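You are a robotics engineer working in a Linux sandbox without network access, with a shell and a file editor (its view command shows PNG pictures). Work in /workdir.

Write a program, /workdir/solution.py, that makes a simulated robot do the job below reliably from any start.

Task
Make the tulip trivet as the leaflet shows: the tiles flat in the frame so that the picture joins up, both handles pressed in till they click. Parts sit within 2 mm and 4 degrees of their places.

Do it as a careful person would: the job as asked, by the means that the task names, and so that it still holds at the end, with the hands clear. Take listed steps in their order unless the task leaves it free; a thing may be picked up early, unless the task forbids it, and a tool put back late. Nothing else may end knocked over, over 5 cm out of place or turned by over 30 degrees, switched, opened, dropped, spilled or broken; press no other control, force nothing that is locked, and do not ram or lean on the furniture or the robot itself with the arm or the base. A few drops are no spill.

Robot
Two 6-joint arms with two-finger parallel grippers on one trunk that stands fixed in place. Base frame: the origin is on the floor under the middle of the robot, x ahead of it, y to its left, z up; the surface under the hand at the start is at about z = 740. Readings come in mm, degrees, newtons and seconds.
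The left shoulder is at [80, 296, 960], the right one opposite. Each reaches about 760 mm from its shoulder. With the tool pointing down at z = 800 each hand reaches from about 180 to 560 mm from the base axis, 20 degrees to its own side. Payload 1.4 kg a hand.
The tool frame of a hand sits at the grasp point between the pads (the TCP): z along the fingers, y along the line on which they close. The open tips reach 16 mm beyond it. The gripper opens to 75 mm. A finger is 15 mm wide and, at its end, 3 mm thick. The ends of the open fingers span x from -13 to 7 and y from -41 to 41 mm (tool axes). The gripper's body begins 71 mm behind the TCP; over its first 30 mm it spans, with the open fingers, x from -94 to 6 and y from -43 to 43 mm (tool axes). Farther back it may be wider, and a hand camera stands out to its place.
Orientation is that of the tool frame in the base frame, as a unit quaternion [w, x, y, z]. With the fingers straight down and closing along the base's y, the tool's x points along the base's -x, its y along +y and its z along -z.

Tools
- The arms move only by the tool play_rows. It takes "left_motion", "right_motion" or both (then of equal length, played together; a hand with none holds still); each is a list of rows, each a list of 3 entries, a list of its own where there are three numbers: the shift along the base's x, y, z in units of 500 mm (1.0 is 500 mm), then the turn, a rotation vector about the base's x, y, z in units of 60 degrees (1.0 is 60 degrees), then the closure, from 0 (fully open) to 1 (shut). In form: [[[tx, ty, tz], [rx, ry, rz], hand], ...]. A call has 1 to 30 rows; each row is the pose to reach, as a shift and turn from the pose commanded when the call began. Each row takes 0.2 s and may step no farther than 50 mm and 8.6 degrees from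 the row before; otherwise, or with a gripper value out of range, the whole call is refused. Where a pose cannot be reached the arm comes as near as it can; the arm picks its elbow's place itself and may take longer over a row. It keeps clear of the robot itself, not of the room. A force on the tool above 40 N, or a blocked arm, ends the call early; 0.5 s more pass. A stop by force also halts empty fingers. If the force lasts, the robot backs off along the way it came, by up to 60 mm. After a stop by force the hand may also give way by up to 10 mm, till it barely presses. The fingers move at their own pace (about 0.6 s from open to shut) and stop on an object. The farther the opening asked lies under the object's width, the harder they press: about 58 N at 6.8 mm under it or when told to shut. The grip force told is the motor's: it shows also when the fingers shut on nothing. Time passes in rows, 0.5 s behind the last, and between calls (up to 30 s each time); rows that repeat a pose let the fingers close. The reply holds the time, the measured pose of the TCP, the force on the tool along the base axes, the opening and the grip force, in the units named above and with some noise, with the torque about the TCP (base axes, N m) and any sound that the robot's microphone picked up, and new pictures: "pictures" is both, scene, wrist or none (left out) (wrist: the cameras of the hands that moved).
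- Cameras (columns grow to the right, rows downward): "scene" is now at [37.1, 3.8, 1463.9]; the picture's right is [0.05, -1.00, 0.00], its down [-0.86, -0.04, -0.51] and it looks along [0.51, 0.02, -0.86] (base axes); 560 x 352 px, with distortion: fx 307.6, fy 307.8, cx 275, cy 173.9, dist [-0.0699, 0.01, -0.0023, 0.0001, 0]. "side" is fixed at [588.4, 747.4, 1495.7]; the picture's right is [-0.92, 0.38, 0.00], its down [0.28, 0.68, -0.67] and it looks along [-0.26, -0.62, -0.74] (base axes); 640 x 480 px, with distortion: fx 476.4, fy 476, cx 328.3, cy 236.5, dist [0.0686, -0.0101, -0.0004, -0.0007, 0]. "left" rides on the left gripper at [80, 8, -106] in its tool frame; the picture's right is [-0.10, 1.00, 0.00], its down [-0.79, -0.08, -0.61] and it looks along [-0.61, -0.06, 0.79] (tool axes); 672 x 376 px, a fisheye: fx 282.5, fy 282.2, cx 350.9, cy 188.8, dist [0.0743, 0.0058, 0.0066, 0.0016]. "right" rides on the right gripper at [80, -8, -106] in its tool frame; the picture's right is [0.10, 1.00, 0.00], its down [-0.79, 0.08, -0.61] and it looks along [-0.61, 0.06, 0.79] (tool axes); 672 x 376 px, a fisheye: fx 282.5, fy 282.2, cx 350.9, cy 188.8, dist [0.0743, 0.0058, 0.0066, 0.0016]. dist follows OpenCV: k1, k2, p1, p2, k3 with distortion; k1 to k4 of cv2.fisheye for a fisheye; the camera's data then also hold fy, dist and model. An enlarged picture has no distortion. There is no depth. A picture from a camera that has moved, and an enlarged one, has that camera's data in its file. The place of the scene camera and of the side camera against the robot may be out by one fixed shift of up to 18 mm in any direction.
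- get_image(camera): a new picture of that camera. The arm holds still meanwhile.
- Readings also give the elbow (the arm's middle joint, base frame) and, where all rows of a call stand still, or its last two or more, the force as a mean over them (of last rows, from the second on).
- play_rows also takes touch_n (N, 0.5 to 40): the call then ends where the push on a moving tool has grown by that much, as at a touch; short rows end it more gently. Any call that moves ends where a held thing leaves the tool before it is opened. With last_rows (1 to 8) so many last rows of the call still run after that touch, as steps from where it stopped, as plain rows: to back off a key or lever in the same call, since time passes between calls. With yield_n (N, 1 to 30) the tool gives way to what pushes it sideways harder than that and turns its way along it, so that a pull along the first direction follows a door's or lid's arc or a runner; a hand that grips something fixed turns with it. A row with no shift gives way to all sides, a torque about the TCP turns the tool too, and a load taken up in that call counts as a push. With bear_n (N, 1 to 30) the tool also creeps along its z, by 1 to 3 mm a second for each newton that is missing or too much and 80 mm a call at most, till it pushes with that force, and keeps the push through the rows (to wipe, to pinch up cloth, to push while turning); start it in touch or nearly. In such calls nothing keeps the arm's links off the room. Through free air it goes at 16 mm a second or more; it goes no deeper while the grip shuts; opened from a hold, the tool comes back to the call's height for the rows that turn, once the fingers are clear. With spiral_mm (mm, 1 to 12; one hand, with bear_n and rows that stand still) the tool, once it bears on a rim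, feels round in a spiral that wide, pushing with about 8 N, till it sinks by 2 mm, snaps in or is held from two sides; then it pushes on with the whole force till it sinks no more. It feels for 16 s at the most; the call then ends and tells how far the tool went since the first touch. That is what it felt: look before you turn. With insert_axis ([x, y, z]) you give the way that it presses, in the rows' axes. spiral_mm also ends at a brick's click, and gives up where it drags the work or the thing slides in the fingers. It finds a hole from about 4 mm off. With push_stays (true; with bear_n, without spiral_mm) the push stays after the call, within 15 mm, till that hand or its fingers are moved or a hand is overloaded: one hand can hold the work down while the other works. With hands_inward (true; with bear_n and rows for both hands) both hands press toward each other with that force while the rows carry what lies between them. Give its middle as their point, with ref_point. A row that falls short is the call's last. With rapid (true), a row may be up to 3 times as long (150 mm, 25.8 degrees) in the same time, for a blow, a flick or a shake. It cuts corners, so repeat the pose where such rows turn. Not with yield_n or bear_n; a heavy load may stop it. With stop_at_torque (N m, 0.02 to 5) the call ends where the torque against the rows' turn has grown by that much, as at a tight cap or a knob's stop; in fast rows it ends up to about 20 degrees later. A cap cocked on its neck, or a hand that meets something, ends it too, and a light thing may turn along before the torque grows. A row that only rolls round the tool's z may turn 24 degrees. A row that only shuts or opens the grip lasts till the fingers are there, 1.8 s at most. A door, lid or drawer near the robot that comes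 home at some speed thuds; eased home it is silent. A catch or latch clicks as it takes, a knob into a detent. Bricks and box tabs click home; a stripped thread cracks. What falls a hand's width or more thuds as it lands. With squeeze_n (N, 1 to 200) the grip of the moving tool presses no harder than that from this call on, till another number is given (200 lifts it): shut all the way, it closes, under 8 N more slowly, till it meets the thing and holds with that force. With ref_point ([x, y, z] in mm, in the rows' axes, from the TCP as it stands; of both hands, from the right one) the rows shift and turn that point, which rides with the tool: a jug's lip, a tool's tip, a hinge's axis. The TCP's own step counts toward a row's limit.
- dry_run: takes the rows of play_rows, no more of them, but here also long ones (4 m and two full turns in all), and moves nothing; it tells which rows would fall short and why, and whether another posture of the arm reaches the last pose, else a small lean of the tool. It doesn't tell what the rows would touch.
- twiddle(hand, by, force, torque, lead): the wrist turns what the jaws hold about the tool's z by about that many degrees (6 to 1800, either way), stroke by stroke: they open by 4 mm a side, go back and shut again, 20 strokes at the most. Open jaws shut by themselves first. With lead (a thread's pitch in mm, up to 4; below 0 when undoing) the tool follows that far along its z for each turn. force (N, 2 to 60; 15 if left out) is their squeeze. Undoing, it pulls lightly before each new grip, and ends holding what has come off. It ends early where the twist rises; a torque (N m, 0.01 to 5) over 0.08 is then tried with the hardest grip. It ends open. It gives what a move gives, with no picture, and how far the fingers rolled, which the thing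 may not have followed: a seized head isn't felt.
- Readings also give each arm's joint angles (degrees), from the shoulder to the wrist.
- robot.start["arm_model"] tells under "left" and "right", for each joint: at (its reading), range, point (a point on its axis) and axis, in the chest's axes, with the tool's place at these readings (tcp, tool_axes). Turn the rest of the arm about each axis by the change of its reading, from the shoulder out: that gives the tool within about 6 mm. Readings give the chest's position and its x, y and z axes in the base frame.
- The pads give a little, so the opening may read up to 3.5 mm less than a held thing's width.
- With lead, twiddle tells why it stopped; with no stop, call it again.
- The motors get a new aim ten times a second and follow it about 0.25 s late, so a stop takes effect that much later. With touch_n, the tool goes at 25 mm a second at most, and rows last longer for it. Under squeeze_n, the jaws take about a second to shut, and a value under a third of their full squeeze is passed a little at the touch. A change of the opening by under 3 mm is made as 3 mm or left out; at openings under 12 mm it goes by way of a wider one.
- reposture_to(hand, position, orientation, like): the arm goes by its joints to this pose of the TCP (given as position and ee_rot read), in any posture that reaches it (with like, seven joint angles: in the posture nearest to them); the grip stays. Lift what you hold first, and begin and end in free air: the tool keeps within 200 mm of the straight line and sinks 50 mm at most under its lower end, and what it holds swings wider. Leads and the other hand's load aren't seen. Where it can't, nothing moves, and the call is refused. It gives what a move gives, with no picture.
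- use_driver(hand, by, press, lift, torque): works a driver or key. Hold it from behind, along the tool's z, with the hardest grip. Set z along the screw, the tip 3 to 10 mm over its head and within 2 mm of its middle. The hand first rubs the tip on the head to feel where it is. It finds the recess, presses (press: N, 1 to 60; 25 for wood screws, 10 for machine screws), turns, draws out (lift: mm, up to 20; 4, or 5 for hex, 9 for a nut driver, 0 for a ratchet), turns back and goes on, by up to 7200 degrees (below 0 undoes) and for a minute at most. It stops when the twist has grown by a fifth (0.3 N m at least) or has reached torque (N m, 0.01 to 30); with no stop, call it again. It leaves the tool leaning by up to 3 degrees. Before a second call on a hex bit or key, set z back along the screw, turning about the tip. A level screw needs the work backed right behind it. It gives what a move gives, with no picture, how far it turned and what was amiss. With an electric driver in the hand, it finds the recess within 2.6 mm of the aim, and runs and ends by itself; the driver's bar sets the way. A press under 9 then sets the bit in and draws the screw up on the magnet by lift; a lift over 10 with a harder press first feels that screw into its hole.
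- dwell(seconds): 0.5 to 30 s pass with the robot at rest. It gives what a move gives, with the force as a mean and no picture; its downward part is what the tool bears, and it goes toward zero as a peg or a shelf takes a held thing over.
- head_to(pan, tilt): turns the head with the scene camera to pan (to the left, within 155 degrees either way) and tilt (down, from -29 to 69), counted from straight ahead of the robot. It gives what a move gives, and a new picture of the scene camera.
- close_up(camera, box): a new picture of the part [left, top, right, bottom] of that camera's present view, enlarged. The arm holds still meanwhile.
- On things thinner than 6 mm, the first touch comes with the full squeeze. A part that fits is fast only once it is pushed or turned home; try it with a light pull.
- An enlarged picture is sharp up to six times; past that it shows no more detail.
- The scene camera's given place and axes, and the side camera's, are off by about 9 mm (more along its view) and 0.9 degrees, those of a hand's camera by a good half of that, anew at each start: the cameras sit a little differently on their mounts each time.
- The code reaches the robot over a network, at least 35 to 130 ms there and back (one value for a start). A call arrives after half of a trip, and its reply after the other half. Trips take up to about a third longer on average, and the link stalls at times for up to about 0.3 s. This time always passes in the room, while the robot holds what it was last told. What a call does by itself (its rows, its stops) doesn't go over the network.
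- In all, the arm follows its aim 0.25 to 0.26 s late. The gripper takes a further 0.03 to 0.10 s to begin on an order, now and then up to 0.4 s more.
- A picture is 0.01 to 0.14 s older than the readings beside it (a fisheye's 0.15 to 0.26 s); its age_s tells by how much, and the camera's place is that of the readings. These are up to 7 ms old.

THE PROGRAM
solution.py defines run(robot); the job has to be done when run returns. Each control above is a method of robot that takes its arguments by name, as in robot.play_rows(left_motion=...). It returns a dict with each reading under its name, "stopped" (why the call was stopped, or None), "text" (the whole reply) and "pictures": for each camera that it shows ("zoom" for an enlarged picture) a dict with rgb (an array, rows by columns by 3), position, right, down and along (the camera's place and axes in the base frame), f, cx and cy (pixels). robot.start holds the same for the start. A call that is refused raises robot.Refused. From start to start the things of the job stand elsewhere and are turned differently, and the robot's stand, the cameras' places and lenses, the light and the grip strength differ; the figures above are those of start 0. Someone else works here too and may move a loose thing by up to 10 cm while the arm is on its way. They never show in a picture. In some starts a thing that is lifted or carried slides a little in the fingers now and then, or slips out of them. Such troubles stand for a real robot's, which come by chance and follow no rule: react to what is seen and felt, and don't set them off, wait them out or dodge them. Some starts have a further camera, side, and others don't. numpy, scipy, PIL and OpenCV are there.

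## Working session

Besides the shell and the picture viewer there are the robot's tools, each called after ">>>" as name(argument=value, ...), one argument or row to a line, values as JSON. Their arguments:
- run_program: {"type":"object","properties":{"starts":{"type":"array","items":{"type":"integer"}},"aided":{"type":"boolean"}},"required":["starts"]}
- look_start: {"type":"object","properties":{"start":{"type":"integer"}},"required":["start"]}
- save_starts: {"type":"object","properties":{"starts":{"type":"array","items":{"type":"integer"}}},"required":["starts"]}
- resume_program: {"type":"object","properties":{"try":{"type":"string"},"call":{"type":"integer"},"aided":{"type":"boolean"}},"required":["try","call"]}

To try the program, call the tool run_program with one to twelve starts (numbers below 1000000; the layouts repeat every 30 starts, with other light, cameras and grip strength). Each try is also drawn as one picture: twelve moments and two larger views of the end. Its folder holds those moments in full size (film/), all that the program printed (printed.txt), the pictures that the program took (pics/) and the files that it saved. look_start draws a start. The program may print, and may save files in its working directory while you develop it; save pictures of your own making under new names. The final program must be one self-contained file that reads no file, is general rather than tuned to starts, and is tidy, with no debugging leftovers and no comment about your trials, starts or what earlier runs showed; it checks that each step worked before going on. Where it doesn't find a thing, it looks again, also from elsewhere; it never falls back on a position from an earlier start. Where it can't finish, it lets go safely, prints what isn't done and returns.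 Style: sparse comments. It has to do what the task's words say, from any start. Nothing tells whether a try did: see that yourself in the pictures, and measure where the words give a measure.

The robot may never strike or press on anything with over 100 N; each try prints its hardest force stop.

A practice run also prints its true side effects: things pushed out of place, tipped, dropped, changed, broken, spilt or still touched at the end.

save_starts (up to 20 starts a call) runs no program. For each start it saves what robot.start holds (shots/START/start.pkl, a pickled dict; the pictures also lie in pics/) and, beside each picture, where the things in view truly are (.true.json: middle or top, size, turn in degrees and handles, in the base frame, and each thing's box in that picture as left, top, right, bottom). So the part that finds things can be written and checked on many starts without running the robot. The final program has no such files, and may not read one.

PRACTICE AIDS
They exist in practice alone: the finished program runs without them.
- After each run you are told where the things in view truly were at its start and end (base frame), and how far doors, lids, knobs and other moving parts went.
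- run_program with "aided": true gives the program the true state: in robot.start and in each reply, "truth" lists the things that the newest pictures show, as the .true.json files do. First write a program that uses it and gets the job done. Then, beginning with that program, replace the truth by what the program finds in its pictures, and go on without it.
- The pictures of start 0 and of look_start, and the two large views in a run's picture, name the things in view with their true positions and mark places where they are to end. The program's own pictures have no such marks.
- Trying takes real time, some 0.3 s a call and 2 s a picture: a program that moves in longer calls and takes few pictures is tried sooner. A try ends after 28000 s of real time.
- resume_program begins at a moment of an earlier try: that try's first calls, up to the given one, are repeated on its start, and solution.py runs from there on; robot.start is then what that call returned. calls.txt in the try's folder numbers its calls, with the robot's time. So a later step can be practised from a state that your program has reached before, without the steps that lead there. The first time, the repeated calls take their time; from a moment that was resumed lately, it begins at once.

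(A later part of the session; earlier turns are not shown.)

>>> run_program(
  starts=[0,1,2,3,4,5],
  aided=true,
)

```text
start 0: the program ran to its end; ended at 731 s after 304 calls; force stops 0; side effects: none; picture: runs/023_start0/film.png
truly, at the start (base frame, mm): yellow tulip tile middle [594.0, -252.0, 754.0], turned 151.0 degrees; red tulip tile middle [403.0, 259.0, 758.0], turned 159.0 degrees; purple tulip tile middle [450.0, 463.0, 755.0], turned -138.0 degrees; two-leaf tile middle [432.0, -180.0, 758.0], turned 104.0 degrees; stem tile middle [588.0, -51.0, 754.0], turned -90.0 degrees; one-leaf tile middle [523.0, 285.0, 758.0], turned 0.0 degrees; brass handle middle [444.0, 399.0, 773.0], turned 89.0 degrees; brass handle middle [458.0, -298.0, 756.0], turned -79.0 degrees; trivet frame middle [478.0, 80.0, 760.0], turned -90.0 degrees; kit board middle [478.0, 80.0, 752.0], turned -90.0 degrees
truly, at the end (base frame, mm): yellow tulip tile middle [508.0, 139.0, 767.0], turned -90.0 degrees; red tulip tile middle [508.0, 81.0, 767.0], turned -90.0 degrees; purple tulip tile middle [507.0, 22.0, 767.0], turned -90.0 degrees; two-leaf tile middle [449.0, 139.0, 767.0], turned -90.0 degrees; stem tile middle [450.0, 81.0, 767.0], turned -90.0 degrees; one-leaf tile middle [450.0, 22.0, 767.0], turned -90.0 degrees; brass handle middle [479.0, 191.0, 779.0], turned 90.0 degrees; brass handle middle [479.0, -31.0, 779.0], turned -90.0 degrees
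SEAT two-leaf left 0 [-0.08 -0.33 -0.47] -> [-0.87 -0.22 1.43] [0.70 0.95 0.13] False
EASE two-leaf [-0.62 -0.39 1.01] [1.54 0.63 0.35] -> [-1.39 -0.58 1.80] [1.32 0.87 0.24] False
EASE two-leaf [-0.64 -0.25 0.62] [1.09 1.04 0.20] -> [-0.98 -0.61 1.31] [1.30 0.62 0.32] True
PRESS first handle left 22 [-0.60 0.30 25.7] snap [1.03 1.68 -1.15]
  294 stopped in row 8 (left hand): the arm was blocked; the commanded pose is now the measured  snap
PRESS second handle left 26 [-0.20 1.40 5.0] snap [-1.00 -0.76 -1.96]
Setback: stopped in row 8 (left hand): the arm was blocked; the commanded pose is now the measured one
The trivet is made.
End: calls 304 real 684 cpu 45

start 1: the program ran to its end; ended at 795 s after 346 calls; force stops 0; side effects: none; picture: runs/023_start1/film.png
truly, at the start (base frame, mm): yellow tulip tile middle [590.0, -303.0, 754.0], turned -80.0 degrees; red tulip tile middle [365.0, 158.0, 754.0], turned 113.0 degrees; purple tulip tile middle [526.0, 313.0, 758.0], turned 54.0 degrees; two-leaf tile middle [416.0, -215.0, 758.0], turned -49.0 degrees; stem tile middle [523.0, -230.0, 758.0], turned 180.0 degrees; one-leaf tile middle [542.0, 194.0, 758.0], turned 125.0 degrees; brass handle middle [431.0, 333.0, 759.0], turned 43.0 degrees; brass handle middle [576.0, -380.0, 754.0], turned -7.0 degrees; trivet frame middle [478.0, -20.0, 760.0], turned -90.0 degrees; kit board middle [478.0, -20.0, 752.0], turned -90.0 degrees
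truly, at the end (base frame, mm): yellow tulip tile middle [507.0, 38.0, 767.0], turned -90.0 degrees; red tulip tile middle [507.0, -20.0, 767.0], turned -90.0 degrees; purple tulip tile middle [507.0, -78.0, 767.0], turned -90.0 degrees; two-leaf tile middle [448.0, 38.0, 767.0], turned -90.0 degrees; stem tile middle [448.0, -19.0, 767.0], turned -90.0 degrees; one-leaf tile middle [448.0, -78.0, 767.0], turned -90.0 degrees; brass handle middle [478.0, -131.0, 779.0], turned 90.0 degrees; brass handle middle [477.0, 91.0, 779.0], turned -90.0 degrees
Setback: the first handle cannot be handed over as it is held
PRESS first handle right 14 [-0.20 -0.80 17.6] snap [-7.8 -0.15 -0.55]
PRESS second handle left 22 [0.00 -0.50 24.6] snap [1.26 -0.36 -0.92]
The trivet is made.
End: calls 346 real 759 cpu 44

start 2: the program ran to its end; ended at 755 s after 325 calls; force stops 0; side effects: none; picture: runs/023_start2/film.png
truly, at the start (base frame, mm): yellow tulip tile middle [575.0, -340.0, 758.0], turned -63.0 degrees; red tulip tile middle [424.0, 173.0, 758.0], turned 149.0 degrees; purple tulip tile middle [554.0, 282.0, 758.0], turned -115.0 degrees; two-leaf tile middle [475.0, -239.0, 758.0], turned 82.0 degrees; stem tile middle [548.0, -248.0, 758.0], turned 4.0 degrees; one-leaf tile middle [513.0, 158.0, 758.0], turned -25.0 degrees; brass handle middle [411.0, 320.0, 759.0], turned -124.0 degrees; brass handle middle [475.0, -330.0, 759.0], turned 3.0 degrees
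truly, at the end (base frame, mm): yellow tulip tile middle [508.0, 38.0, 767.0], turned -90.0 degrees; red tulip tile middle [508.0, -20.0, 767.0], turned -90.0 degrees; purple tulip tile middle [507.0, -78.0, 767.0], turned -90.0 degrees; two-leaf tile middle [449.0, 38.0, 767.0], turned -90.0 degrees; stem tile middle [449.0, -19.0, 767.0], turned -90.0 degrees; one-leaf tile middle [449.0, -78.0, 767.0], turned -90.0 degrees; brass handle middle [478.0, -131.0, 779.0], turned 90.0 degrees; brass handle middle [479.0, 91.0, 779.0], turned -90.0 degrees
Setback: the purple tulip is not where it was
PRESS first handle left 22 [1.60 -1.40 26.6] snap [-0.40 -2.39 -0.57]
PRESS second handle right 18 [-0.30 0.60 22.3] snap [6.4 0.09 -0.54]
The trivet is made.
End: calls 325 real 696 cpu 38

start 3: the program ran to its end; ended at 517 s after 215 calls; force stops 0; side effects: none; picture: runs/023_start3/film.png
truly, at the start (base frame, mm): yellow tulip tile middle [572.0, -411.0, 758.0], turned 16.0 degrees; red tulip tile middle [365.0, 114.0, 754.0], turned -102.0 degrees; purple tulip tile middle [585.0, 194.0, 756.0], turned -124.0 degrees; two-leaf tile middle [553.0, -503.0, 755.0], turned -128.0 degrees; stem tile middle [585.0, -297.0, 756.0], turned 101.0 degrees; one-leaf tile middle [523.0, 85.0, 758.0], turned 0.0 degrees; brass handle middle [419.0, 258.0, 753.0], turned 88.0 degrees; brass handle middle [440.0, -470.0, 758.0], turned -175.0 degrees; trivet frame middle [478.0, -120.0, 760.0], turned -90.0 degrees; kit board middle [478.0, -120.0, 752.0], turned -90.0 degrees
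truly, at the end (base frame, mm): yellow tulip tile middle [507.0, -62.0, 767.0], turned -90.0 degrees; red tulip tile middle [507.0, -121.0, 767.0], turned -90.0 degrees; purple tulip tile middle [507.0, -178.0, 767.0], turned -90.0 degrees; two-leaf tile middle [449.0, -62.0, 767.0], turned -90.0 degrees; stem tile middle [449.0, -120.0, 767.0], turned -90.0 degrees; one-leaf tile middle [525.0, 82.0, 758.0], turned -2.0 degrees; brass handle middle [419.0, 258.0, 753.0], turned 88.0 degrees; brass handle middle [440.0, -470.0, 758.0], turned -175.0 degrees
  47 stopped in row 20 (right hand): the held thing left the tool; the commanded pose is now th None
Setback: the yellow tulip slipped out
  64 stopped in row 21 (right hand): the held thing left the tool; the commanded pose is now th None
Setback: the yellow tulip slipped out
EASE yellow tulip [-0.22 -0.03 0.19] [-0.13 0.33 -0.46] -> [-0.32 -0.54 0.55] [0.04 0.11 -0.46] True
  176 stopped in row 7 (left hand): the held thing left the tool; the commanded pose is now the  None
Setback: the one-leaf slipped out
Setback: no way leads there
Setback: no way leads there
Setback: no way leads there
Setback: no way leads there
Setback: no way leads there
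Setback: no way leads there
Setback: no way leads there
Setback: no way leads there
Setback: no way leads there
Not done: one-leaf, first handle, second handle
End: calls 215 real 448 cpu 53

start 4: the program ran to its end; ended at 758 s after 333 calls; force stops 0; side effects: none; picture: runs/023_start4/film.png
truly, at the start (base frame, mm): yellow tulip tile middle [547.0, -307.0, 758.0], turned -34.0 degrees; red tulip tile middle [399.0, 227.0, 758.0], turned 107.0 degrees; purple tulip tile middle [362.0, 329.0, 754.0], turned 119.0 degrees; two-leaf tile middle [592.0, -400.0, 753.0], turned -155.0 degrees; stem tile middle [523.0, -230.0, 758.0], turned 180.0 degrees; one-leaf tile middle [557.0, 166.0, 758.0], turned 133.0 degrees; brass handle middle [495.0, 355.0, 754.0], turned 76.0 degrees; brass handle middle [415.0, -270.0, 759.0], turned 10.0 degrees; trivet frame middle [478.0, -20.0, 760.0], turned -90.0 degrees; kit board middle [478.0, -20.0, 752.0], turned -90.0 degrees; leaflet middle [733.0, 72.0, 873.0], turned -94.0 degrees
truly, at the end (base frame, mm): yellow tulip tile middle [507.0, 39.0, 767.0], turned -90.0 degrees; red tulip tile middle [507.0, -19.0, 767.0], turned -90.0 degrees; purple tulip tile middle [507.0, -78.0, 767.0], turned -90.0 degrees; two-leaf tile middle [449.0, 39.0, 767.0], turned -90.0 degrees; stem tile middle [449.0, -20.0, 767.0], turned -90.0 degrees; one-leaf tile middle [449.0, -78.0, 767.0], turned -90.0 degrees; brass handle middle [478.0, -131.0, 779.0], turned 90.0 degrees; brass handle middle [478.0, 91.0, 779.0], turned -90.0 degrees
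Setback: the purple tulip is not where it was
PRESS first handle left 26 [-1.70 0.80 29.5] snap [-5.9 -0.01 0.28]
PRESS second handle right 22 [-1.90 -0.50 26.3] snap [1.70 0.10 -2.33]
The trivet is made.
End: calls 333 real 724 cpu 42

start 5: the program ran to its end; ended at 642 s after 301 calls; force stops 0; side effects: none; picture: runs/023_start5/film.png
truly, at the start (base frame, mm): yellow tulip tile middle [411.0, -175.0, 758.0], turned -11.0 degrees; red tulip tile middle [475.0, 204.0, 758.0], turned -19.0 degrees; purple tulip tile middle [463.0, 402.0, 758.0], turned 165.0 degrees; two-leaf tile middle [554.0, -357.0, 754.0], turned -66.0 degrees; stem tile middle [565.0, -165.0, 758.0], turned -167.0 degrees; one-leaf tile middle [575.0, 239.0, 758.0], turned -142.0 degrees; brass handle middle [576.0, 367.0, 757.0], turned -178.0 degrees; brass handle middle [496.0, -227.0, 759.0], turned -93.0 degrees; trivet frame middle [478.0, 30.0, 760.0], turned -90.0 degrees; kit board middle [478.0, 30.0, 752.0], turned -90.0 degrees
truly, at the end (base frame, mm): yellow tulip tile middle [506.0, 88.0, 767.0], turned -90.0 degrees; red tulip tile middle [507.0, 29.0, 767.0], turned -90.0 degrees; purple tulip tile middle [507.0, -29.0, 767.0], turned -90.0 degrees; two-leaf tile middle [448.0, 88.0, 767.0], turned -90.0 degrees; stem tile middle [449.0, 29.0, 767.0], turned -90.0 degrees; one-leaf tile middle [449.0, -29.0, 767.0], turned -90.0 degrees; brass handle middle [478.0, -82.0, 779.0], turned 90.0 degrees; brass handle middle [478.0, 140.0, 779.0], turned -89.0 degrees
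Setback: the first handle does not hold still
PRESS first handle left 18 [0.60 -0.40 22.6] snap [0.29 -0.84 -1.94]
PRESS second handle right 22 [-1.20 -0.40 25.8] snap [-6.6 -0.37 -3.1]
The trivet is made.
End: calls 301 real 639 cpu 43
```

```bash
cd /workdir && tail -n 60 runs/023_start3/log.txt | cut -c1-220; ls runs/023_start3; tail -n 45 runs/023_start3/calls.txt | cut -c1-200
```

```text
154  79   spot two-leaf 0.86 [0.34 -1.18 -0.58] [-0.71 -0.26 0.38]
155  79   go right [0.32 0.50 1.02] [0.24 0.03 -0.10] [-0.06 -0.31 -0.44 0.07 -0.08 -0.10]
156  79   go right [-1.04 -0.14 -0.37] [-0.12 0.39 -0.02] [-0.04 -0.28 -0.40 0.02 -0.16 -0.06]
157  79   go right [-0.55 -0.23 -0.58] [-0.01 0.03 -0.01] [-0.05 -0.34 -0.31 -0.17 -0.20 -0.03]
158  79   kit right 0.91 [0.25 -0.68 -0.36] [-0.04 0.10 0.17] [0.07 0.12 0.08 0.03 0.06 0.04]
158  81   spot two-leaf 0.87 [0.09 0.01 -0.03] [0.15 -0.08 0.07]
158  81   at hover [-0.29 -0.72 -0.93] [0.10 0.02 0.18] [33.3 38.2 96.7 23.5 -8.0 -36.5]
161  81   kit right 0.95 [-1.36 3.1 -2.14] [0.07 -0.11 0.43] [0.07 0.12 0.09 0.03 0.05 0.04]
161  83   spot two-leaf 0.97 [0.06 -0.98 0.18] [0.07 0.31 0.26]
161  83 seat two-leaf right 0 [-0.29 -0.72 -0.93] -> [0.06 -0.98 0.18] [0.07 0.31 0.26] True
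161  83 plan one-leaf right 3.65 67.00 lean 30.67 [0.00 0.00 -1.81] False
162  83   go right [-1.80 -1.04 -12.5] [-0.76 0.58 -0.05] [-0.05 -0.33 -0.38 -0.12 -0.20 -0.02]
163  83   go right [-1.99 -2.43 -5.2] [-0.31 0.63 0.11] [-0.10 -0.77 -0.55 0.13 -0.08 0.00]
164  83   kit right 0.92 [-5.3 -5.8 -2.65] [-0.26 -0.62 0.25] [0.20 0.11 0.14 0.06 0.09 0.08]
164  85   spot one-leaf 0.97 [0.17 0.34 0.55] [-0.72 1.84 -0.26]
164  85 plan one-leaf left 4.05 67.00 lean 9.62 [0.00 0.00 -3.6] True
168  85   go left [0.92 -2.68 -6.9] [-0.18 -0.38 0.23] [-0.51 -0.85 0.50 -0.86 0.45 1.19]
169  85   go left [2.84 -1.97 2.81] [-0.40 -0.83 0.22] [-0.42 -0.95 0.08 -0.18 0.43 1.01]
170  85   kit left 0.92 [0.99 0.02 -0.29] [-0.10 0.18 0.01] [0.22 0.10 0.11 0.03 0.11 0.05]
170  87   spot one-leaf 0.97 [-0.39 0.53 -0.26] [0.34 -0.84 0.11]
170  87 plan one-leaf left 3.06 67.00 lean 10.46 [0.00 0.00 -3.6] True
171  87   go left [1.57 -1.72 1.94] [-0.11 -0.72 -0.04] [-0.40 -0.83 0.10 0.05 0.42 0.90]
172  87   kit left 0.95 [-0.26 0.28 0.03] [-0.08 0.06 -0.04] [0.16 0.12 0.09 0.05 0.10 0.08]
172  89   spot one-leaf 0.92 [-0.20 -0.09 0.30] [-0.36 0.32 -0.22]
172  89   at grip [1.48 -1.49 1.63] [0.18 -1.01 0.16]
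173  89   go left [0.33 -0.70 0.24] [-0.03 -0.21 -0.10] [-0.33 -0.66 -0.06 0.31 0.34 0.86]
174  89   kit left 0.92 [-0.30 0.11 -0.14] [0.06 -0.01 -0.00] [0.15 0.12 0.08 0.05 0.09 0.08]
174  91   spot one-leaf 0.92 [0.02 0.02 -0.02] [-0.01 0.01 0.01]
174  91   at grip [0.07 -0.63 0.13] [0.03 -0.22 -0.12]
175  91   gripped 53.20 26.00
176  91   reply play_rows stopped in row 7 (left hand): the held thing left the tool; the commanded pose is now the measured one
176  91 setback: the one-leaf slipped out
183  91 survey {'one-le': ([47.0, 201.0, 9.0], 1), 'first ': ([-50.0, -340.0, 3.0], 91), 'second': ([-60.0, 389.0, -7.0], 125)}
183  91 plan one-leaf right 3.54 67.00 lean 30.60 [0.00 0.00 -1.81] False
183  91 setback: no way leads there
187  91 survey {'one-le': ([47.0, 201.0, 9.0], 1), 'first ': ([-50.0, -340.0, 3.0], 91), 'second': ([-61.0, 389.0, -7.0], 125)}
187  91 plan one-leaf right 3.52 67.00 lean 30.67 [0.00 0.00 -1.81] False
187  91 setback: no way leads there
191  91 survey {'one-le': ([47.0, 201.0, 9.0], 1), 'first ': ([-50.0, -340.0, 3.0], 91), 'second': ([-60.0, 389.0, -7.0], 125)}
191  91 plan one-leaf right 3.52 67.00 lean 30.66 [0.00 0.00 -1.81] False
191  91 setback: no way leads there
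195  91 survey {'one-le': ([47.0, 201.0, 9.0], 1), 'first ': ([-50.0, -340.0, 3.0], 91), 'second': ([-60.0, 389.0, -8.0], 125)}
195  91 plan one-leaf right 3.52 67.00 lean 30.68 [0.00 0.00 -1.81] False
195  91 setback: no way leads there
199  91 survey {'one-le': ([47.0, 201.0, 9.0], 1), 'first ': ([-50.0, -340.0, 3.0], 91), 'second': ([-60.0, 390.0, -8.0], 125)}
199  91 plan one-leaf right 3.52 67.00 lean 30.67 [0.00 0.00 -1.81] False
199  91 setback: no way leads there
203  91 survey {'one-le': ([47.0, 201.0, 9.0], 1), 'first ': ([-50.0, -340.0, 3.0], 91), 'second': ([-60.0, 389.0, -7.0], 125)}
203  91 plan one-leaf right 3.53 67.00 lean 30.63 [0.00 0.00 -1.81] False
203  91 setback: no way leads there
207  91 survey {'one-le': ([47.0, 201.0, 9.0], 1), 'first ': ([-50.0, -340.0, 3.0], 91), 'second': ([-61.0, 389.0, -7.0], 125)}
207  91 plan one-leaf right 3.54 67.00 lean 30.62 [0.00 0.00 -1.81] False
207  91 setback: no way leads there
211  91 survey {'one-le': ([47.0, 201.0, 9.0], 1), 'first ': ([-50.0, -340.0, 3.0], 91), 'second': ([-61.0, 389.0, -6.0], 125)}
211  91 plan one-leaf right 3.53 67.00 lean 30.66 [0.00 0.00 -1.81] False
211  91 setback: no way leads there
215  91 survey {'one-le': ([47.0, 201.0, 9.0], 1), 'first ': ([-50.0, -340.0, 3.0], 91), 'second': ([-61.0, 389.0, -7.0], 125)}
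215  91 plan one-leaf right 3.53 67.00 lean 30.67 [0.00 0.00 -1.81] False
215  91 setback: no way leads there
215  91 End: calls 215 real 448 cpu 53
calls.txt
film
film.png
kept.pkl
log.txt
pics
printed.txt
solution.py
171 469.0 s play_rows
172 469.1 s get_image
173 473.0 s play_rows
174 473.1 s get_image
175 475.1 s play_rows
176 477.3 s play_rows
177 478.5 s play_rows
178 480.9 s play_rows
179 487.0 s play_rows
180 488.1 s head_to
181 488.4 s close_up
182 488.4 s close_up
183 488.5 s close_up
184 491.7 s head_to
185 492.0 s close_up
186 492.1 s close_up
187 492.2 s close_up
188 495.3 s head_to
189 495.6 s close_up
190 495.7 s close_up
191 495.8 s close_up
192 498.7 s head_to
193 499.0 s close_up
194 499.1 s close_up
195 499.2 s close_up
196 502.2 s head_to
197 502.5 s close_up
198 502.6 s close_up
199 502.7 s close_up
200 505.6 s head_to
201 505.9 s close_up
202 506.0 s close_up
203 506.1 s close_up
204 509.2 s head_to
205 509.5 s close_up
206 509.6 s close_up
207 509.7 s close_up
208 512.8 s head_to
209 513.2 s close_up
210 513.3 s close_up
211 513.4 s close_up
212 516.5 s head_to
213 516.8 s close_up
214 516.9 s close_up
215 517.0 s close_up
```

```bash
cd /workdir && cat src/plan.py src/site.py src/dbg.py
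```

```text
# ---------------------------------------------------------------- choosing grips

Plan = namedtuple('Plan', 'cost arm grip opening rest')
SPREADS, STAND_OFF = (7, 4, 2), 42.0
BITE, HOVER, TILE_LET_GO, RUB_OPENING = 7.0, 9.3, 61.0, 22.0
PAD = np.array([0.5, 0.0, 13.5])
REST_X, REST_YS = -160.0, (0.0, 90.0, -90.0, 180.0, -180.0, 270.0, -270.0)


def tile_grip(yaw, lean, slide, bite):
    """The tool in a tile's axes, with the fingertips so far below the painted face."""
    R = ry(-lean) @ DOWN
    return pose(rz(yaw)) @ pose(R, [slide - (R @ PAD)[0], 0, -bite - (FINGER @ R.T)[:, 2].min()])


TILE_GRIPS = [((abs(lean - 5) / 20) ** 3 + (slide / 9) ** 2, tile_grip(yaw, lean, slide, BITE), slide)
              for yaw in range(0, 360, 90) for lean in range(-30, 51, 10) for slide in (0, 8, -8, 16, -16)]
RUBS = [((lean / 25) ** 2 + abs(slide) / 8, tile_grip(yaw, lean, slide, 0.0))
        for yaw in range(0, 360, 20) for lean in (0, 14, 28, 42) for slide in (0, -14)]


def hover_of(name):
    return shifted(seat_of(name), HOVER * UP)


def reach_cost(arm, T):
    """The strain of a pose and of the way in to it; a hand that is over it already is favoured."""
    cost, above = arm.strain(T), shifted(T, STAND_OFF * way_out(T))
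    return cost + arm.strain(above, 1.0) / 4 + min(rows_between(arm.pose, above) / 5, 1.0) if cost < np.inf else cost


def pick_cost(arm, T, opening, maps):
    cost = reach_cost(arm, T)
    return cost + crowding(maps, T, opening) if cost < np.inf else cost


def put_cost(arm, T, opening, maps):
    cost = arm.strain(T)
    if cost == np.inf:
        return cost
    return cost + max(72 - arm.rough_aim(T)[2], 0) / 16 + crowding(maps[1:], T, opening)


def free_rests(arm, maps):
    """Level poses on the bare table, with room for the fingers all round."""
    spots = [(REST_X, arm.base[1, 3] + y) for y in REST_YS]
    area = box_skin((-48, -48, 1), (48, 48, 2), 5.0)
    spots = [p for p in spots if clearance(maps[0], pose(None, [*p, TABLE]), area) > 0]
    return [pose(rz(yaw), [*p, TABLE]) for p in spots[:3] for yaw in range(-180, 180, 20)]


def set_down(name, T, grip, tip):
    """A part's pose just over the table, tipped about the line on which the fingers close."""
    R = rot(tip * (T @ grip)[:3, 1]) @ T[:3, :3]
    lowest = min((skin_of(name) @ R[2]).min(), (apply(grip, FINGER_SKIN) @ R[2]).min())
    return pose(R, [T[0, 3], T[1, 3], TABLE + 1.5 - lowest])


def plan_rest(name, picks, rests, maps, opening):
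    """The cheapest of the picks that can put a part down in one of the (cost, pose) rests."""
    best = Plan(np.inf, None, None, None, None)
    for tip in (0, 12, -12, 24, -24):
        for pick in picks:
            for later, T in rests:
                cost = pick.cost + later + 3.0 + abs(tip) / 6
                if cost < best.cost:
                    rest = set_down(name, T, pick.grip, tip)
                    cost += put_cost(pick.arm, rest @ pick.grip, opening, maps)
                    if cost < best.cost:
                        best = pick._replace(cost=cost, rest=rest)
    return best


def tile_rests(name, arms, maps):
    """(cost, pose) of rests, by how easily the tile goes from there to its seat."""
    lasts = [(cost + put_cost(arm, hover_of(name) @ grip, TILE_LET_GO, maps), arm, grip)
             for arm in arms for cost, grip, slide in TILE_GRIPS if slide == 0 and shows_face(grip @ arm.mount, 0.39)]
    lasts = sorted((last for last in lasts if last[0] < np.inf), key=lambda last: last[0])[:14]
    rests = [shifted(T, TILE_THICK * UP) for T in free_rests(arms[0], maps)]
    return sorted(((min([cost + arm.strain(T @ grip) for cost, arm, grip in lasts] + [12.0]), T) for T in rests), key=lambda r: r[0])


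def tile_picks(T, arms, maps):
    """Plans for taking a tile by two opposite faces, cheapest first; with less bite where there is no room for the full one."""
    for rise in (0.0, 2.0, 3.8):
        picks = [Plan(cost + extra + pick_cost(arm, T @ shifted(grip, rise * UP), opening, maps), arm, shifted(grip, rise * UP), opening, None)
                 for arm in arms for cost, grip, _ in TILE_GRIPS for opening, extra in ((67.0, 0.0), (60.0, 1.2))]
        picks = sorted((p for p in picks if p.cost < np.inf), key=lambda p: p.cost)
        if picks:
            break
    return picks


def plan_tile(name, parts, arms, aside=False):
    """How to take a tile to its seat, or, where no one grip does both, to a rest on the table first."""
    maps = relief(parts, name, *SPREADS)
    picks = tile_picks(parts[name], arms, maps)
    plans = [p._replace(cost=p.cost + put_cost(p.arm, hover_of(name) @ p.grip, TILE_LET_GO, maps)) for p in picks
             if not aside and shows_face(p.grip @ p.arm.mount, 0.39)]
    if picks and min([p.cost for p in plans] + [np.inf]) > picks[0].cost + 3.0:
        plans.append(plan_rest(name, picks[:25], tile_rests(name, arms, maps), maps, TILE_LET_GO))
    return min((p for p in plans if p.cost < np.inf), key=lambda p: p.cost, default=None)


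def plan_peek(point, arms, maps):
    """(arm, pose) for a close look at a point."""
    peeks = [(arm, pose(rz(yaw) @ ry(-lean) @ DOWN, point + rz(yaw) @ [-back, 0, 75]))
             for arm in arms for yaw in range(-90, 91, 30) for lean in (15, 35) for back in (0, 60, 120)]
    costs = [arm.strain(T, 8.0) + np.linalg.norm(T[:3, 3] - point) / 50 for arm, T in peeks]
    return next((peeks[k] for k in np.argsort(costs) if costs[k] < np.inf and clearance(maps[0], peeks[k][1], gripper_skin(75)) > 20), None)


def plan_rub(T, end, arms, maps):
    """How to rest the fingertips on a tile's face and draw it to another pose."""
    best = Plan(np.inf, None, None, None, None)
    for arm, (cost, grip) in itertools.product(arms, RUBS):
        cost += reach_cost(arm, T @ grip) + arm.strain(end @ grip)
        if cost < best.cost:
            cost += max(crowding(maps, shifted(M, 2 * UP) @ grip, RUB_OPENING) for M in (T, end))
            best = min(best, Plan(cost, arm, grip, RUB_OPENING, end), key=lambda p: p.cost)
    return best if best.cost < np.inf else None


def plan_drag(name, parts, arms):
    """How to draw a tile that no grip reaches to where one does."""
    T, maps = parts[name], relief(parts, name, *SPREADS)
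    bare, = relief(parts, name, 0)
    floor = min(clearance(bare, T, TILE_SKIN), 0) - 2.0
    plans = []
    for d in ring(12):
        free = next(s for s in range(8, 110, 4) if s > 100 or clearance(bare, shifted(T, s * d), TILE_SKIN) < floor) - 8
        for length in {min(free, 35), free} if free > 10 else ():
            end = shifted(T, length * d)
            picks = tile_picks(end, arms, maps)
            rub = picks and plan_rub(T, end, arms, maps)
            if rub:
                plans.append(rub._replace(cost=rub.cost + picks[0].cost + length / 50))
    return min(plans, key=lambda p: p.cost, default=None)


# ---------------------------------------------------------------- choosing grips on handles
# A handle that lies is taken from above; the other hand then takes it over by its bar, in line with the pins.

TUBE_OPENING, TUBE_LET_GO, TUBE_BITE = 24.0, 15.0, 5.5
TUBE_PLACES = [(cost, np.array(point) * [s, 1, 1], np.array(along) * [s, 1, 1]) for s in (1, -1) for cost, point, along in (
    (0.0, (2, 0, 0), (1, 0, 0)), (0.3, (19, 0, 0), (1, 0, 0)), (0.9, (28.5, 0, -3.5), (0.7, 0, -0.7)), (1.3, (32, 0, -16), (0, 0, 1)))]
MEETINGS = [(x, y) for x in (300.0, 345.0) for y in (0.0, 70.0, -70.0)]


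@functools.cache
def pinch(lean, bite):
    """The tool on a tube that runs along x, with the fingertips so far past the tube's middle."""
    R = ry(-lean) @ DOWN
    pad = FINGER_SKIN[FINGER_SKIN[:, 1] == 0] @ R.T
    z = -bite - pad[:, 2].min()
    chord = pad[np.abs(pad[:, 2] + z) < 1.6, 0]
    return pose(R, [-(chord.min() + chord.max()) / 2, 0, z])


BAR_GRIPS = [((slide / 7) ** 2 + (lean / 30) ** 2, pose(None, [slide, 0, 0]) @ pinch(lean, 7.0))
             for slide in (0, 6, -6, 10, -10, 14, -14) for lean in (0, 15, 30)]


def handle_picks(name, T, arms, maps, own, places=TUBE_PLACES, leans=(0, 20, -20, 35, 45)):
    """Plans for taking a handle by its tube from above, cheapest first."""
    picks = []
    for extra, point, along in places:
        p, d = apply(T, point), T[:3, :3] @ along
        raised = shifted(T, np.clip(FIXED_HEIGHTS[cells(p[None])][0] + TUBE - p[2], 0, 3.0) * UP)
        for flip, lean in itertools.product((0, 180), leans) if abs(d[2]) < 0.7 else ():
            tool = pose(rz(np.degrees(np.arctan2(d[1], d[0])) + flip), apply(raised, point)) @ pinch(lean, TUBE_BITE)
            costs = [(reach_cost(arm, tool), arm) for arm in arms]
            if min(cost for cost, _ in costs) == np.inf or clearance(maps[0], tool, BODY_SKIN) < 3.0:
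                continue
            for tight, heights, opening in ((0.0, maps[0], TUBE_OPENING), (0.8, maps[1], TUBE_OPENING), (1.6, maps[1], 18.0), (3.5, maps[2], 16.0)):
                lack = max(-clearance(m, shifted(tool, k * way_out(tool)), gripper_skin(opening)) for m in (heights, own) for k in (0, 8))
                if lack < TUBE_BITE - 2.4:
                    grip = inv(raised) @ shifted(tool, max(lack - 1.6, 0) * UP)
                    picks += [Plan(cost + extra + tight + (abs(lean - 5) / 25) ** 3 + abs(d[2]), arm, grip, opening, None)
                              for cost, arm in costs if cost < np.inf]
                    break
    return sorted(picks, key=lambda p: p.cost)


def best_seat(arm, grip, seats, maps):
    """(cost, seat) for pressing a handle in with this grip."""
    if grip[2, 2] > -0.72 or abs(grip[2, 1]) > 0.45 or abs((grip @ [*PAD, 1])[0]) > 19:
        return np.inf, None
    return min(((put_cost(arm, seat @ turn @ grip, TUBE_OPENING, maps) + 4 * abs(grip[2, 1]), seat @ turn)
                for seat in seats for turn in (np.eye(4), FLIP)), key=lambda s: s[0])


def plan_meeting(giver, grip, taker, takes, maps):
    """(cost, the handle's pose, the taker's grip) for a hand-over low above the table."""
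    best = (np.inf, None, None)
    for turn in (np.eye(4), FLIP):
        for cost, take in takes:
            take = turn @ take
            if cost > best[0] or grip[:3, 2] @ take[:3, 2] > 0.45 or grippers_apart((grip, TUBE_LET_GO), (take, TUBE_OPENING)) < 6.0:
                continue
            across = unit(grip[:3, 2] - take[:3, 2]) * (1 if giver.hand == 'right' else -1)
            up = -unit(grip[:3, 2] + take[:3, 2])
            for place, yaw, lean in itertools.product(MEETINGS, range(-40, 41, 20), (0, 20)):
                H = pose(rz(yaw) @ ry(-lean) @ [np.cross(across, up), across, up], [*apply(giver.base, [*place, 0])[:2], TABLE + 58])
                total = cost + (abs(yaw) + lean + abs(place[1]) / 3) / 100 + giver.strain(H @ grip, 8.0)
                total += taker.strain(H @ take, 8.0) + taker.strain(backed(H @ take, 70)) / 4 if total < best[0] else 0
                if total < best[0] and min(clearance(maps[0], H @ T, gripper_skin(TUBE_OPENING)) for T in (grip, take)) > 15:
                    best = (total, H, take) if clearance(maps[0], H, HANDLE_SKIN) > 8 else best
            break
    return best


def bar_takes(arm, seats, maps):
    takes = [(cost + best_seat(arm, grip, seats, maps)[0], grip) for cost, grip in BAR_GRIPS]
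    return sorted((take for take in takes if take[0] < np.inf), key=lambda take: take[0])


def lying(T):
    """How a handle lies once it is let go on the table."""
    pins = -T[:3, 2] + 0.01 * T[:3, 1]
    R = rz(np.degrees(np.arctan2(pins[1], pins[0])) - 90) @ rx(97)
    middle = apply(T, HANDLE_MIDDLE) - R @ HANDLE_MIDDLE
    return pose(R, [middle[0], middle[1], TABLE + TUBE])


def plan_handle(name, parts, arms, seats, aside=False):
    """How to take a handle to one of the seats, or to a rest on the table first."""
    T, maps = parts[name], relief(parts, name, *SPREADS)
    takes, known = {arm: bar_takes(arm, seats, maps) for arm in arms}, {}

    def onward(pick):
        key = (pick.arm, *np.round(pick.grip[:3] / [0.3, 0.3, 0.3, 6]).ravel())
        if key not in known:
            taker = arms[1 - arms.index(pick.arm)]
            known[key] = min(best_seat(pick.arm, pick.grip, seats, maps)[0] + abs(apply(pick.grip, PAD)[0]) / 8,
                             2.0 + plan_meeting(pick.arm, pick.grip, taker, takes[taker], maps)[0])
        return pick.cost + known[key]

    picks = handle_picks(name, T, arms, maps, relief({name: T}, None, 2)[0])
    best = Plan(np.inf, None, None, None, None)
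    for pick in picks:
        if pick.cost < best.cost and not aside:
            best = min(best, pick._replace(cost=onward(pick)), key=lambda p: p.cost)
    if picks and best.cost > picks[0].cost + 6.0:
        rests = [R @ pose(T[:3, :3], -T[:3, :3] @ HANDLE_MIDDLE) for R in free_rests(arms[0], maps)]
        rests = [(min([12.0] + [onward(p) for p in handle_picks(name, lying(R), arms, maps, maps[2], TUBE_PLACES[2::4], (0,))]), R) for R in rests]
        best = min(best, plan_rest(name, picks[:15], rests, maps, TUBE_OPENING), key=lambda p: p.cost)
    return best if best.cost < np.inf else None


def plan_watch(arm, seat, other, maps):
    """A pose from which a hand's camera sees a seat's handle from the side, clear of the other arm."""
    best = (np.inf, None)
    for side, turn, lean, distance in itertools.product((1, -1), (0, 15, 30, 45), (20, 35), (110, 150, 190, 240)):
        R = rz(side * (90 - turn))
        T = pose(R @ ry(-lean) @ DOWN, [*(seat[:3, 3] - distance * R[:, 0])[:2], 68.0])
        cost = arm.strain(T, 8.0) + (turn / 35) ** 2 + distance / 90
        if cost < best[0] and clearance(maps[0], T, gripper_skin(75)) > 15:
            if other.parked or grippers_apart((T, 75), (other.pose, 25)) > 40 and apart(arm.links(T), other.links(other.pose)) > 150:
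                best = (cost, T)
    return best[1]


# ---------------------------------------------------------------- keeping clear

MAP_LOW, MAP_SIZE = np.array([-420, -780]), (840, 1560)


def box_skin(low, high, step):
    axes = [np.linspace(a, b, int((b - a) / step) + 2) for a, b in zip(low, high)]
    pts = np.stack(np.meshgrid(*axes), -1).reshape(-1, 3)
    return pts[((pts == low) | (pts == high)).any(1)]


def finger_section(z):
    """How far a finger reaches back, and how thick it is."""
    return (np.interp(z, [-60, -25.75, 1.35, 13.7, 15.2, 15.9], [-75, -40.1, -16.2, -5.5, -3.4, 0.0]),
            np.interp(z, [-60, -44.8, -11.4, 0.15, 15.9], [28, 22, 7.7, 5.6, 2.8]))


def finger_skin():
    levels = np.array([15.9, 15.2, 13.7, 11.5, 9, 6, 3, 0, -4, -9, -15, -22, -30, -40, -50, -60])
    return np.array([[x, y, z] for z, back, thick in zip(levels, *finger_section(levels))
                     for x in np.linspace(back, 6.85, 7) for y in (0, thick)])


FINGER_SKIN = finger_skin()
BODY_SKIN = np.concatenate([box_skin((-98, -50, -101), (10, 50, -66), 16), box_skin((-102, -58, -200), (14, 58, -101), 24),
                            box_skin((52, -42, -142), (114, 42, -86), 16)])
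TILE_SKIN = box_skin((-TILE_HALF, -TILE_HALF, -TILE_THICK), (TILE_HALF, TILE_HALF, 0), 1.4)
BALL = unit(box_skin((-1, -1, -1), (1, 1, 1), 0.9))
HANDLE_SKIN = np.concatenate([(SPINE[:, None] + SPINE_RADIUS[:, None, None] * BALL).reshape(-1, 3)] +
                             [(COLLARS[:, None] + r * ring(30) + z * UP).reshape(-1, 3) for r, z in ((7, 0), (5, 0), (5.5, 2.5))])
LEAFLET_SKIN = np.array([[x, y, np.clip(x * SHEET_UP[2] / SHEET_UP[0] + 10, 10, 270)] for x in range(-4, 200, 3) for y in range(-216, 217, 3)])


def skin_of(name):
    return HANDLE_SKIN if name in HANDLES else TILE_SKIN if name in TILES else LEAFLET_SKIN


def gripper_skin(opening):
    return np.concatenate([finger_points(FINGER_SKIN, opening, 1), finger_points(FINGER_SKIN, opening, -1), BODY_SKIN])


def fixed_heights():
    x, y = np.meshgrid(*(np.arange(n) + low for n, low in zip(MAP_SIZE, MAP_LOW)), indexing='ij')
    heights = np.full(MAP_SIZE, TABLE, np.float32)
    heights[(np.abs(x) <= BOARD[0]) & (np.abs(y) <= BOARD[1])] = 0.0
    heights[(np.abs(np.abs(x) - FRAME[0] + 4) <= 13) & (np.abs(np.abs(y) - FRAME[1] + 4) <= 13)] = 9.0
    heights[(np.abs(x) <= FRAME[0]) & (np.abs(y) <= FRAME[1])] = FRAME_TOP
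    for cx, cy in HOLDERS_AT:
        heights[(np.abs(x - cx) <= HOLDER[0]) & (np.abs(y - cy) <= HOLDER[1])] = HOLDER_TOP
    return heights


FIXED_HEIGHTS = fixed_heights()


def cells(pts):
    return tuple(np.clip(np.rint(pts[:, :2] - MAP_LOW).astype(int), 0, np.subtract(MAP_SIZE, 1)).T)


def relief(parts, without, *spreads):
    """Height maps of everything but one part, with each thing widened by so many mm."""
    heights = FIXED_HEIGHTS.copy()
    for name, T in parts.items():
        if name != without:
            pts = apply(T, skin_of(name))
            np.maximum.at(heights, cells(pts), pts[:, 2])
    return [cv2.dilate(heights, cv2.getStructuringElement(cv2.MORPH_ELLIPSE, (2 * s + 1,) * 2)) for s in spreads]


def clearance(heights, T, skin):
    pts = apply(T, skin)
    return float((pts[:, 2] - heights[cells(pts)]).min())


def resting(name, T, eye, heights):
    """The pose, slid along the line of sight till the part is no longer sunk into what is under it."""
    core = skin_of(name) * [0.7, 0.7, 1] if name in TILES else SPINE[SPINE[:, 2] > COLLAR_Z]
    least = -2.0 if name in TILES else TUBE - 2.0
    step = unit(eye - T[:3, 3])
    return next(shifted(T, s * step) for s in range(61) if s == 60 or clearance(heights, shifted(T, s * step), core) > least)


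def way_out(T):
    """The direction nearest to up in which open fingers leave what is between them."""
    return unit(UP - T[:3, 1] * T[2, 1])


def crowding(maps, T, opening):
    """Zero where the gripper has room at this pose and on its way in, infinite where it has none."""
    skin = gripper_skin(opening)
    for heights, cost in zip(maps, (0.0, 1.0, 3.0)):
        if all(clearance(heights, shifted(T, d * way_out(T)), skin) > 0.4 for d in (0, 7, 18)):
            return cost
    return np.inf


def apart(a, b):
    return cKDTree(a).query(b)[0].min()


def grippers_apart(A, B):
    """The least distance between two grippers, each given as (pose, opening)."""
    return apart(*(apply(T, gripper_skin(opening)) for T, opening in (A, B)))


import pickle, time as _time, traceback
_LOG, _KEPT, _T0 = open('log.txt', 'w'), [], _time.time()
def _fmt(x):
    if isinstance(x, (tuple, list)): return ' '.join(map(_fmt, x))
    if isinstance(x, np.ndarray): return '[' + ' '.join('%.1f' % v if abs(v) >= 3 else '%.2f' % v for v in x.ravel()) + ']'
    if isinstance(x, (float, np.floating)): return '%.2f' % x
    return str(x)
def log(*a):
    t = _fmt(a); _LOG.write('%3d %3d %s\n' % (_CALLS[0], len(_KEPT), t)); _LOG.flush()
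    if t[:1].isupper(): print(t)
def keep(tag, view, arm=None, **k):
    if not hasattr(view, 'png'): view.png = cv2.imencode('.png', view.rgb.astype(np.uint8))[1]
    _KEPT.append(dict(tag=tag, png=view.png, f=view.f, c=view.c, dist=view.dist, fisheye=view.fisheye, cam=view.T.copy(), mask=None if view.mask is None else np.packbits(view.mask),
        arm=arm and dict(hand=arm.hand, q=arm.q, pose=arm.pose, mount=arm.mount, opening=arm.opening, load=arm.load, base=arm.base, errors=arm.errors), **{n: dict(v) if isinstance(v, dict) else v for n, v in k.items()}))
_CALLS = [0]
class _Spy:
    def __init__(s, r): s._r = r
    def __getattr__(s, n):
        f = getattr(s._r, n)
        if n in ('start', 'Refused'): return f
        def g(**k):
            _CALLS[0] += 1; r = f(**k)
            if r.get('stopped') or r.get('heard') or 'short' in r.get('text', ''): log('  reply', n, [l[:200] for l in r['text'].split('\n') if not l.startswith(('left_', 'right_', 'chest', 'head ', 'truth', 'clock', 'left joints', 'right joints', 'stops so'))])
            if r.get('stopped') or 'thud' in str(r.get('heard')): print(' ', _CALLS[0], str(r.get('stopped'))[:90], r.get('heard'))
            return r
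        return g
_run = run
def run(robot):
    try: _run(_Spy(robot))
    except Exception: log('Crash', traceback.format_exc()[-700:])
    finally:
        log('End: calls', _CALLS[0], 'real', round(_time.time() - _T0), 'cpu', round(_time.process_time())); pickle.dump(_KEPT, open('kept.pkl', 'wb'))
```

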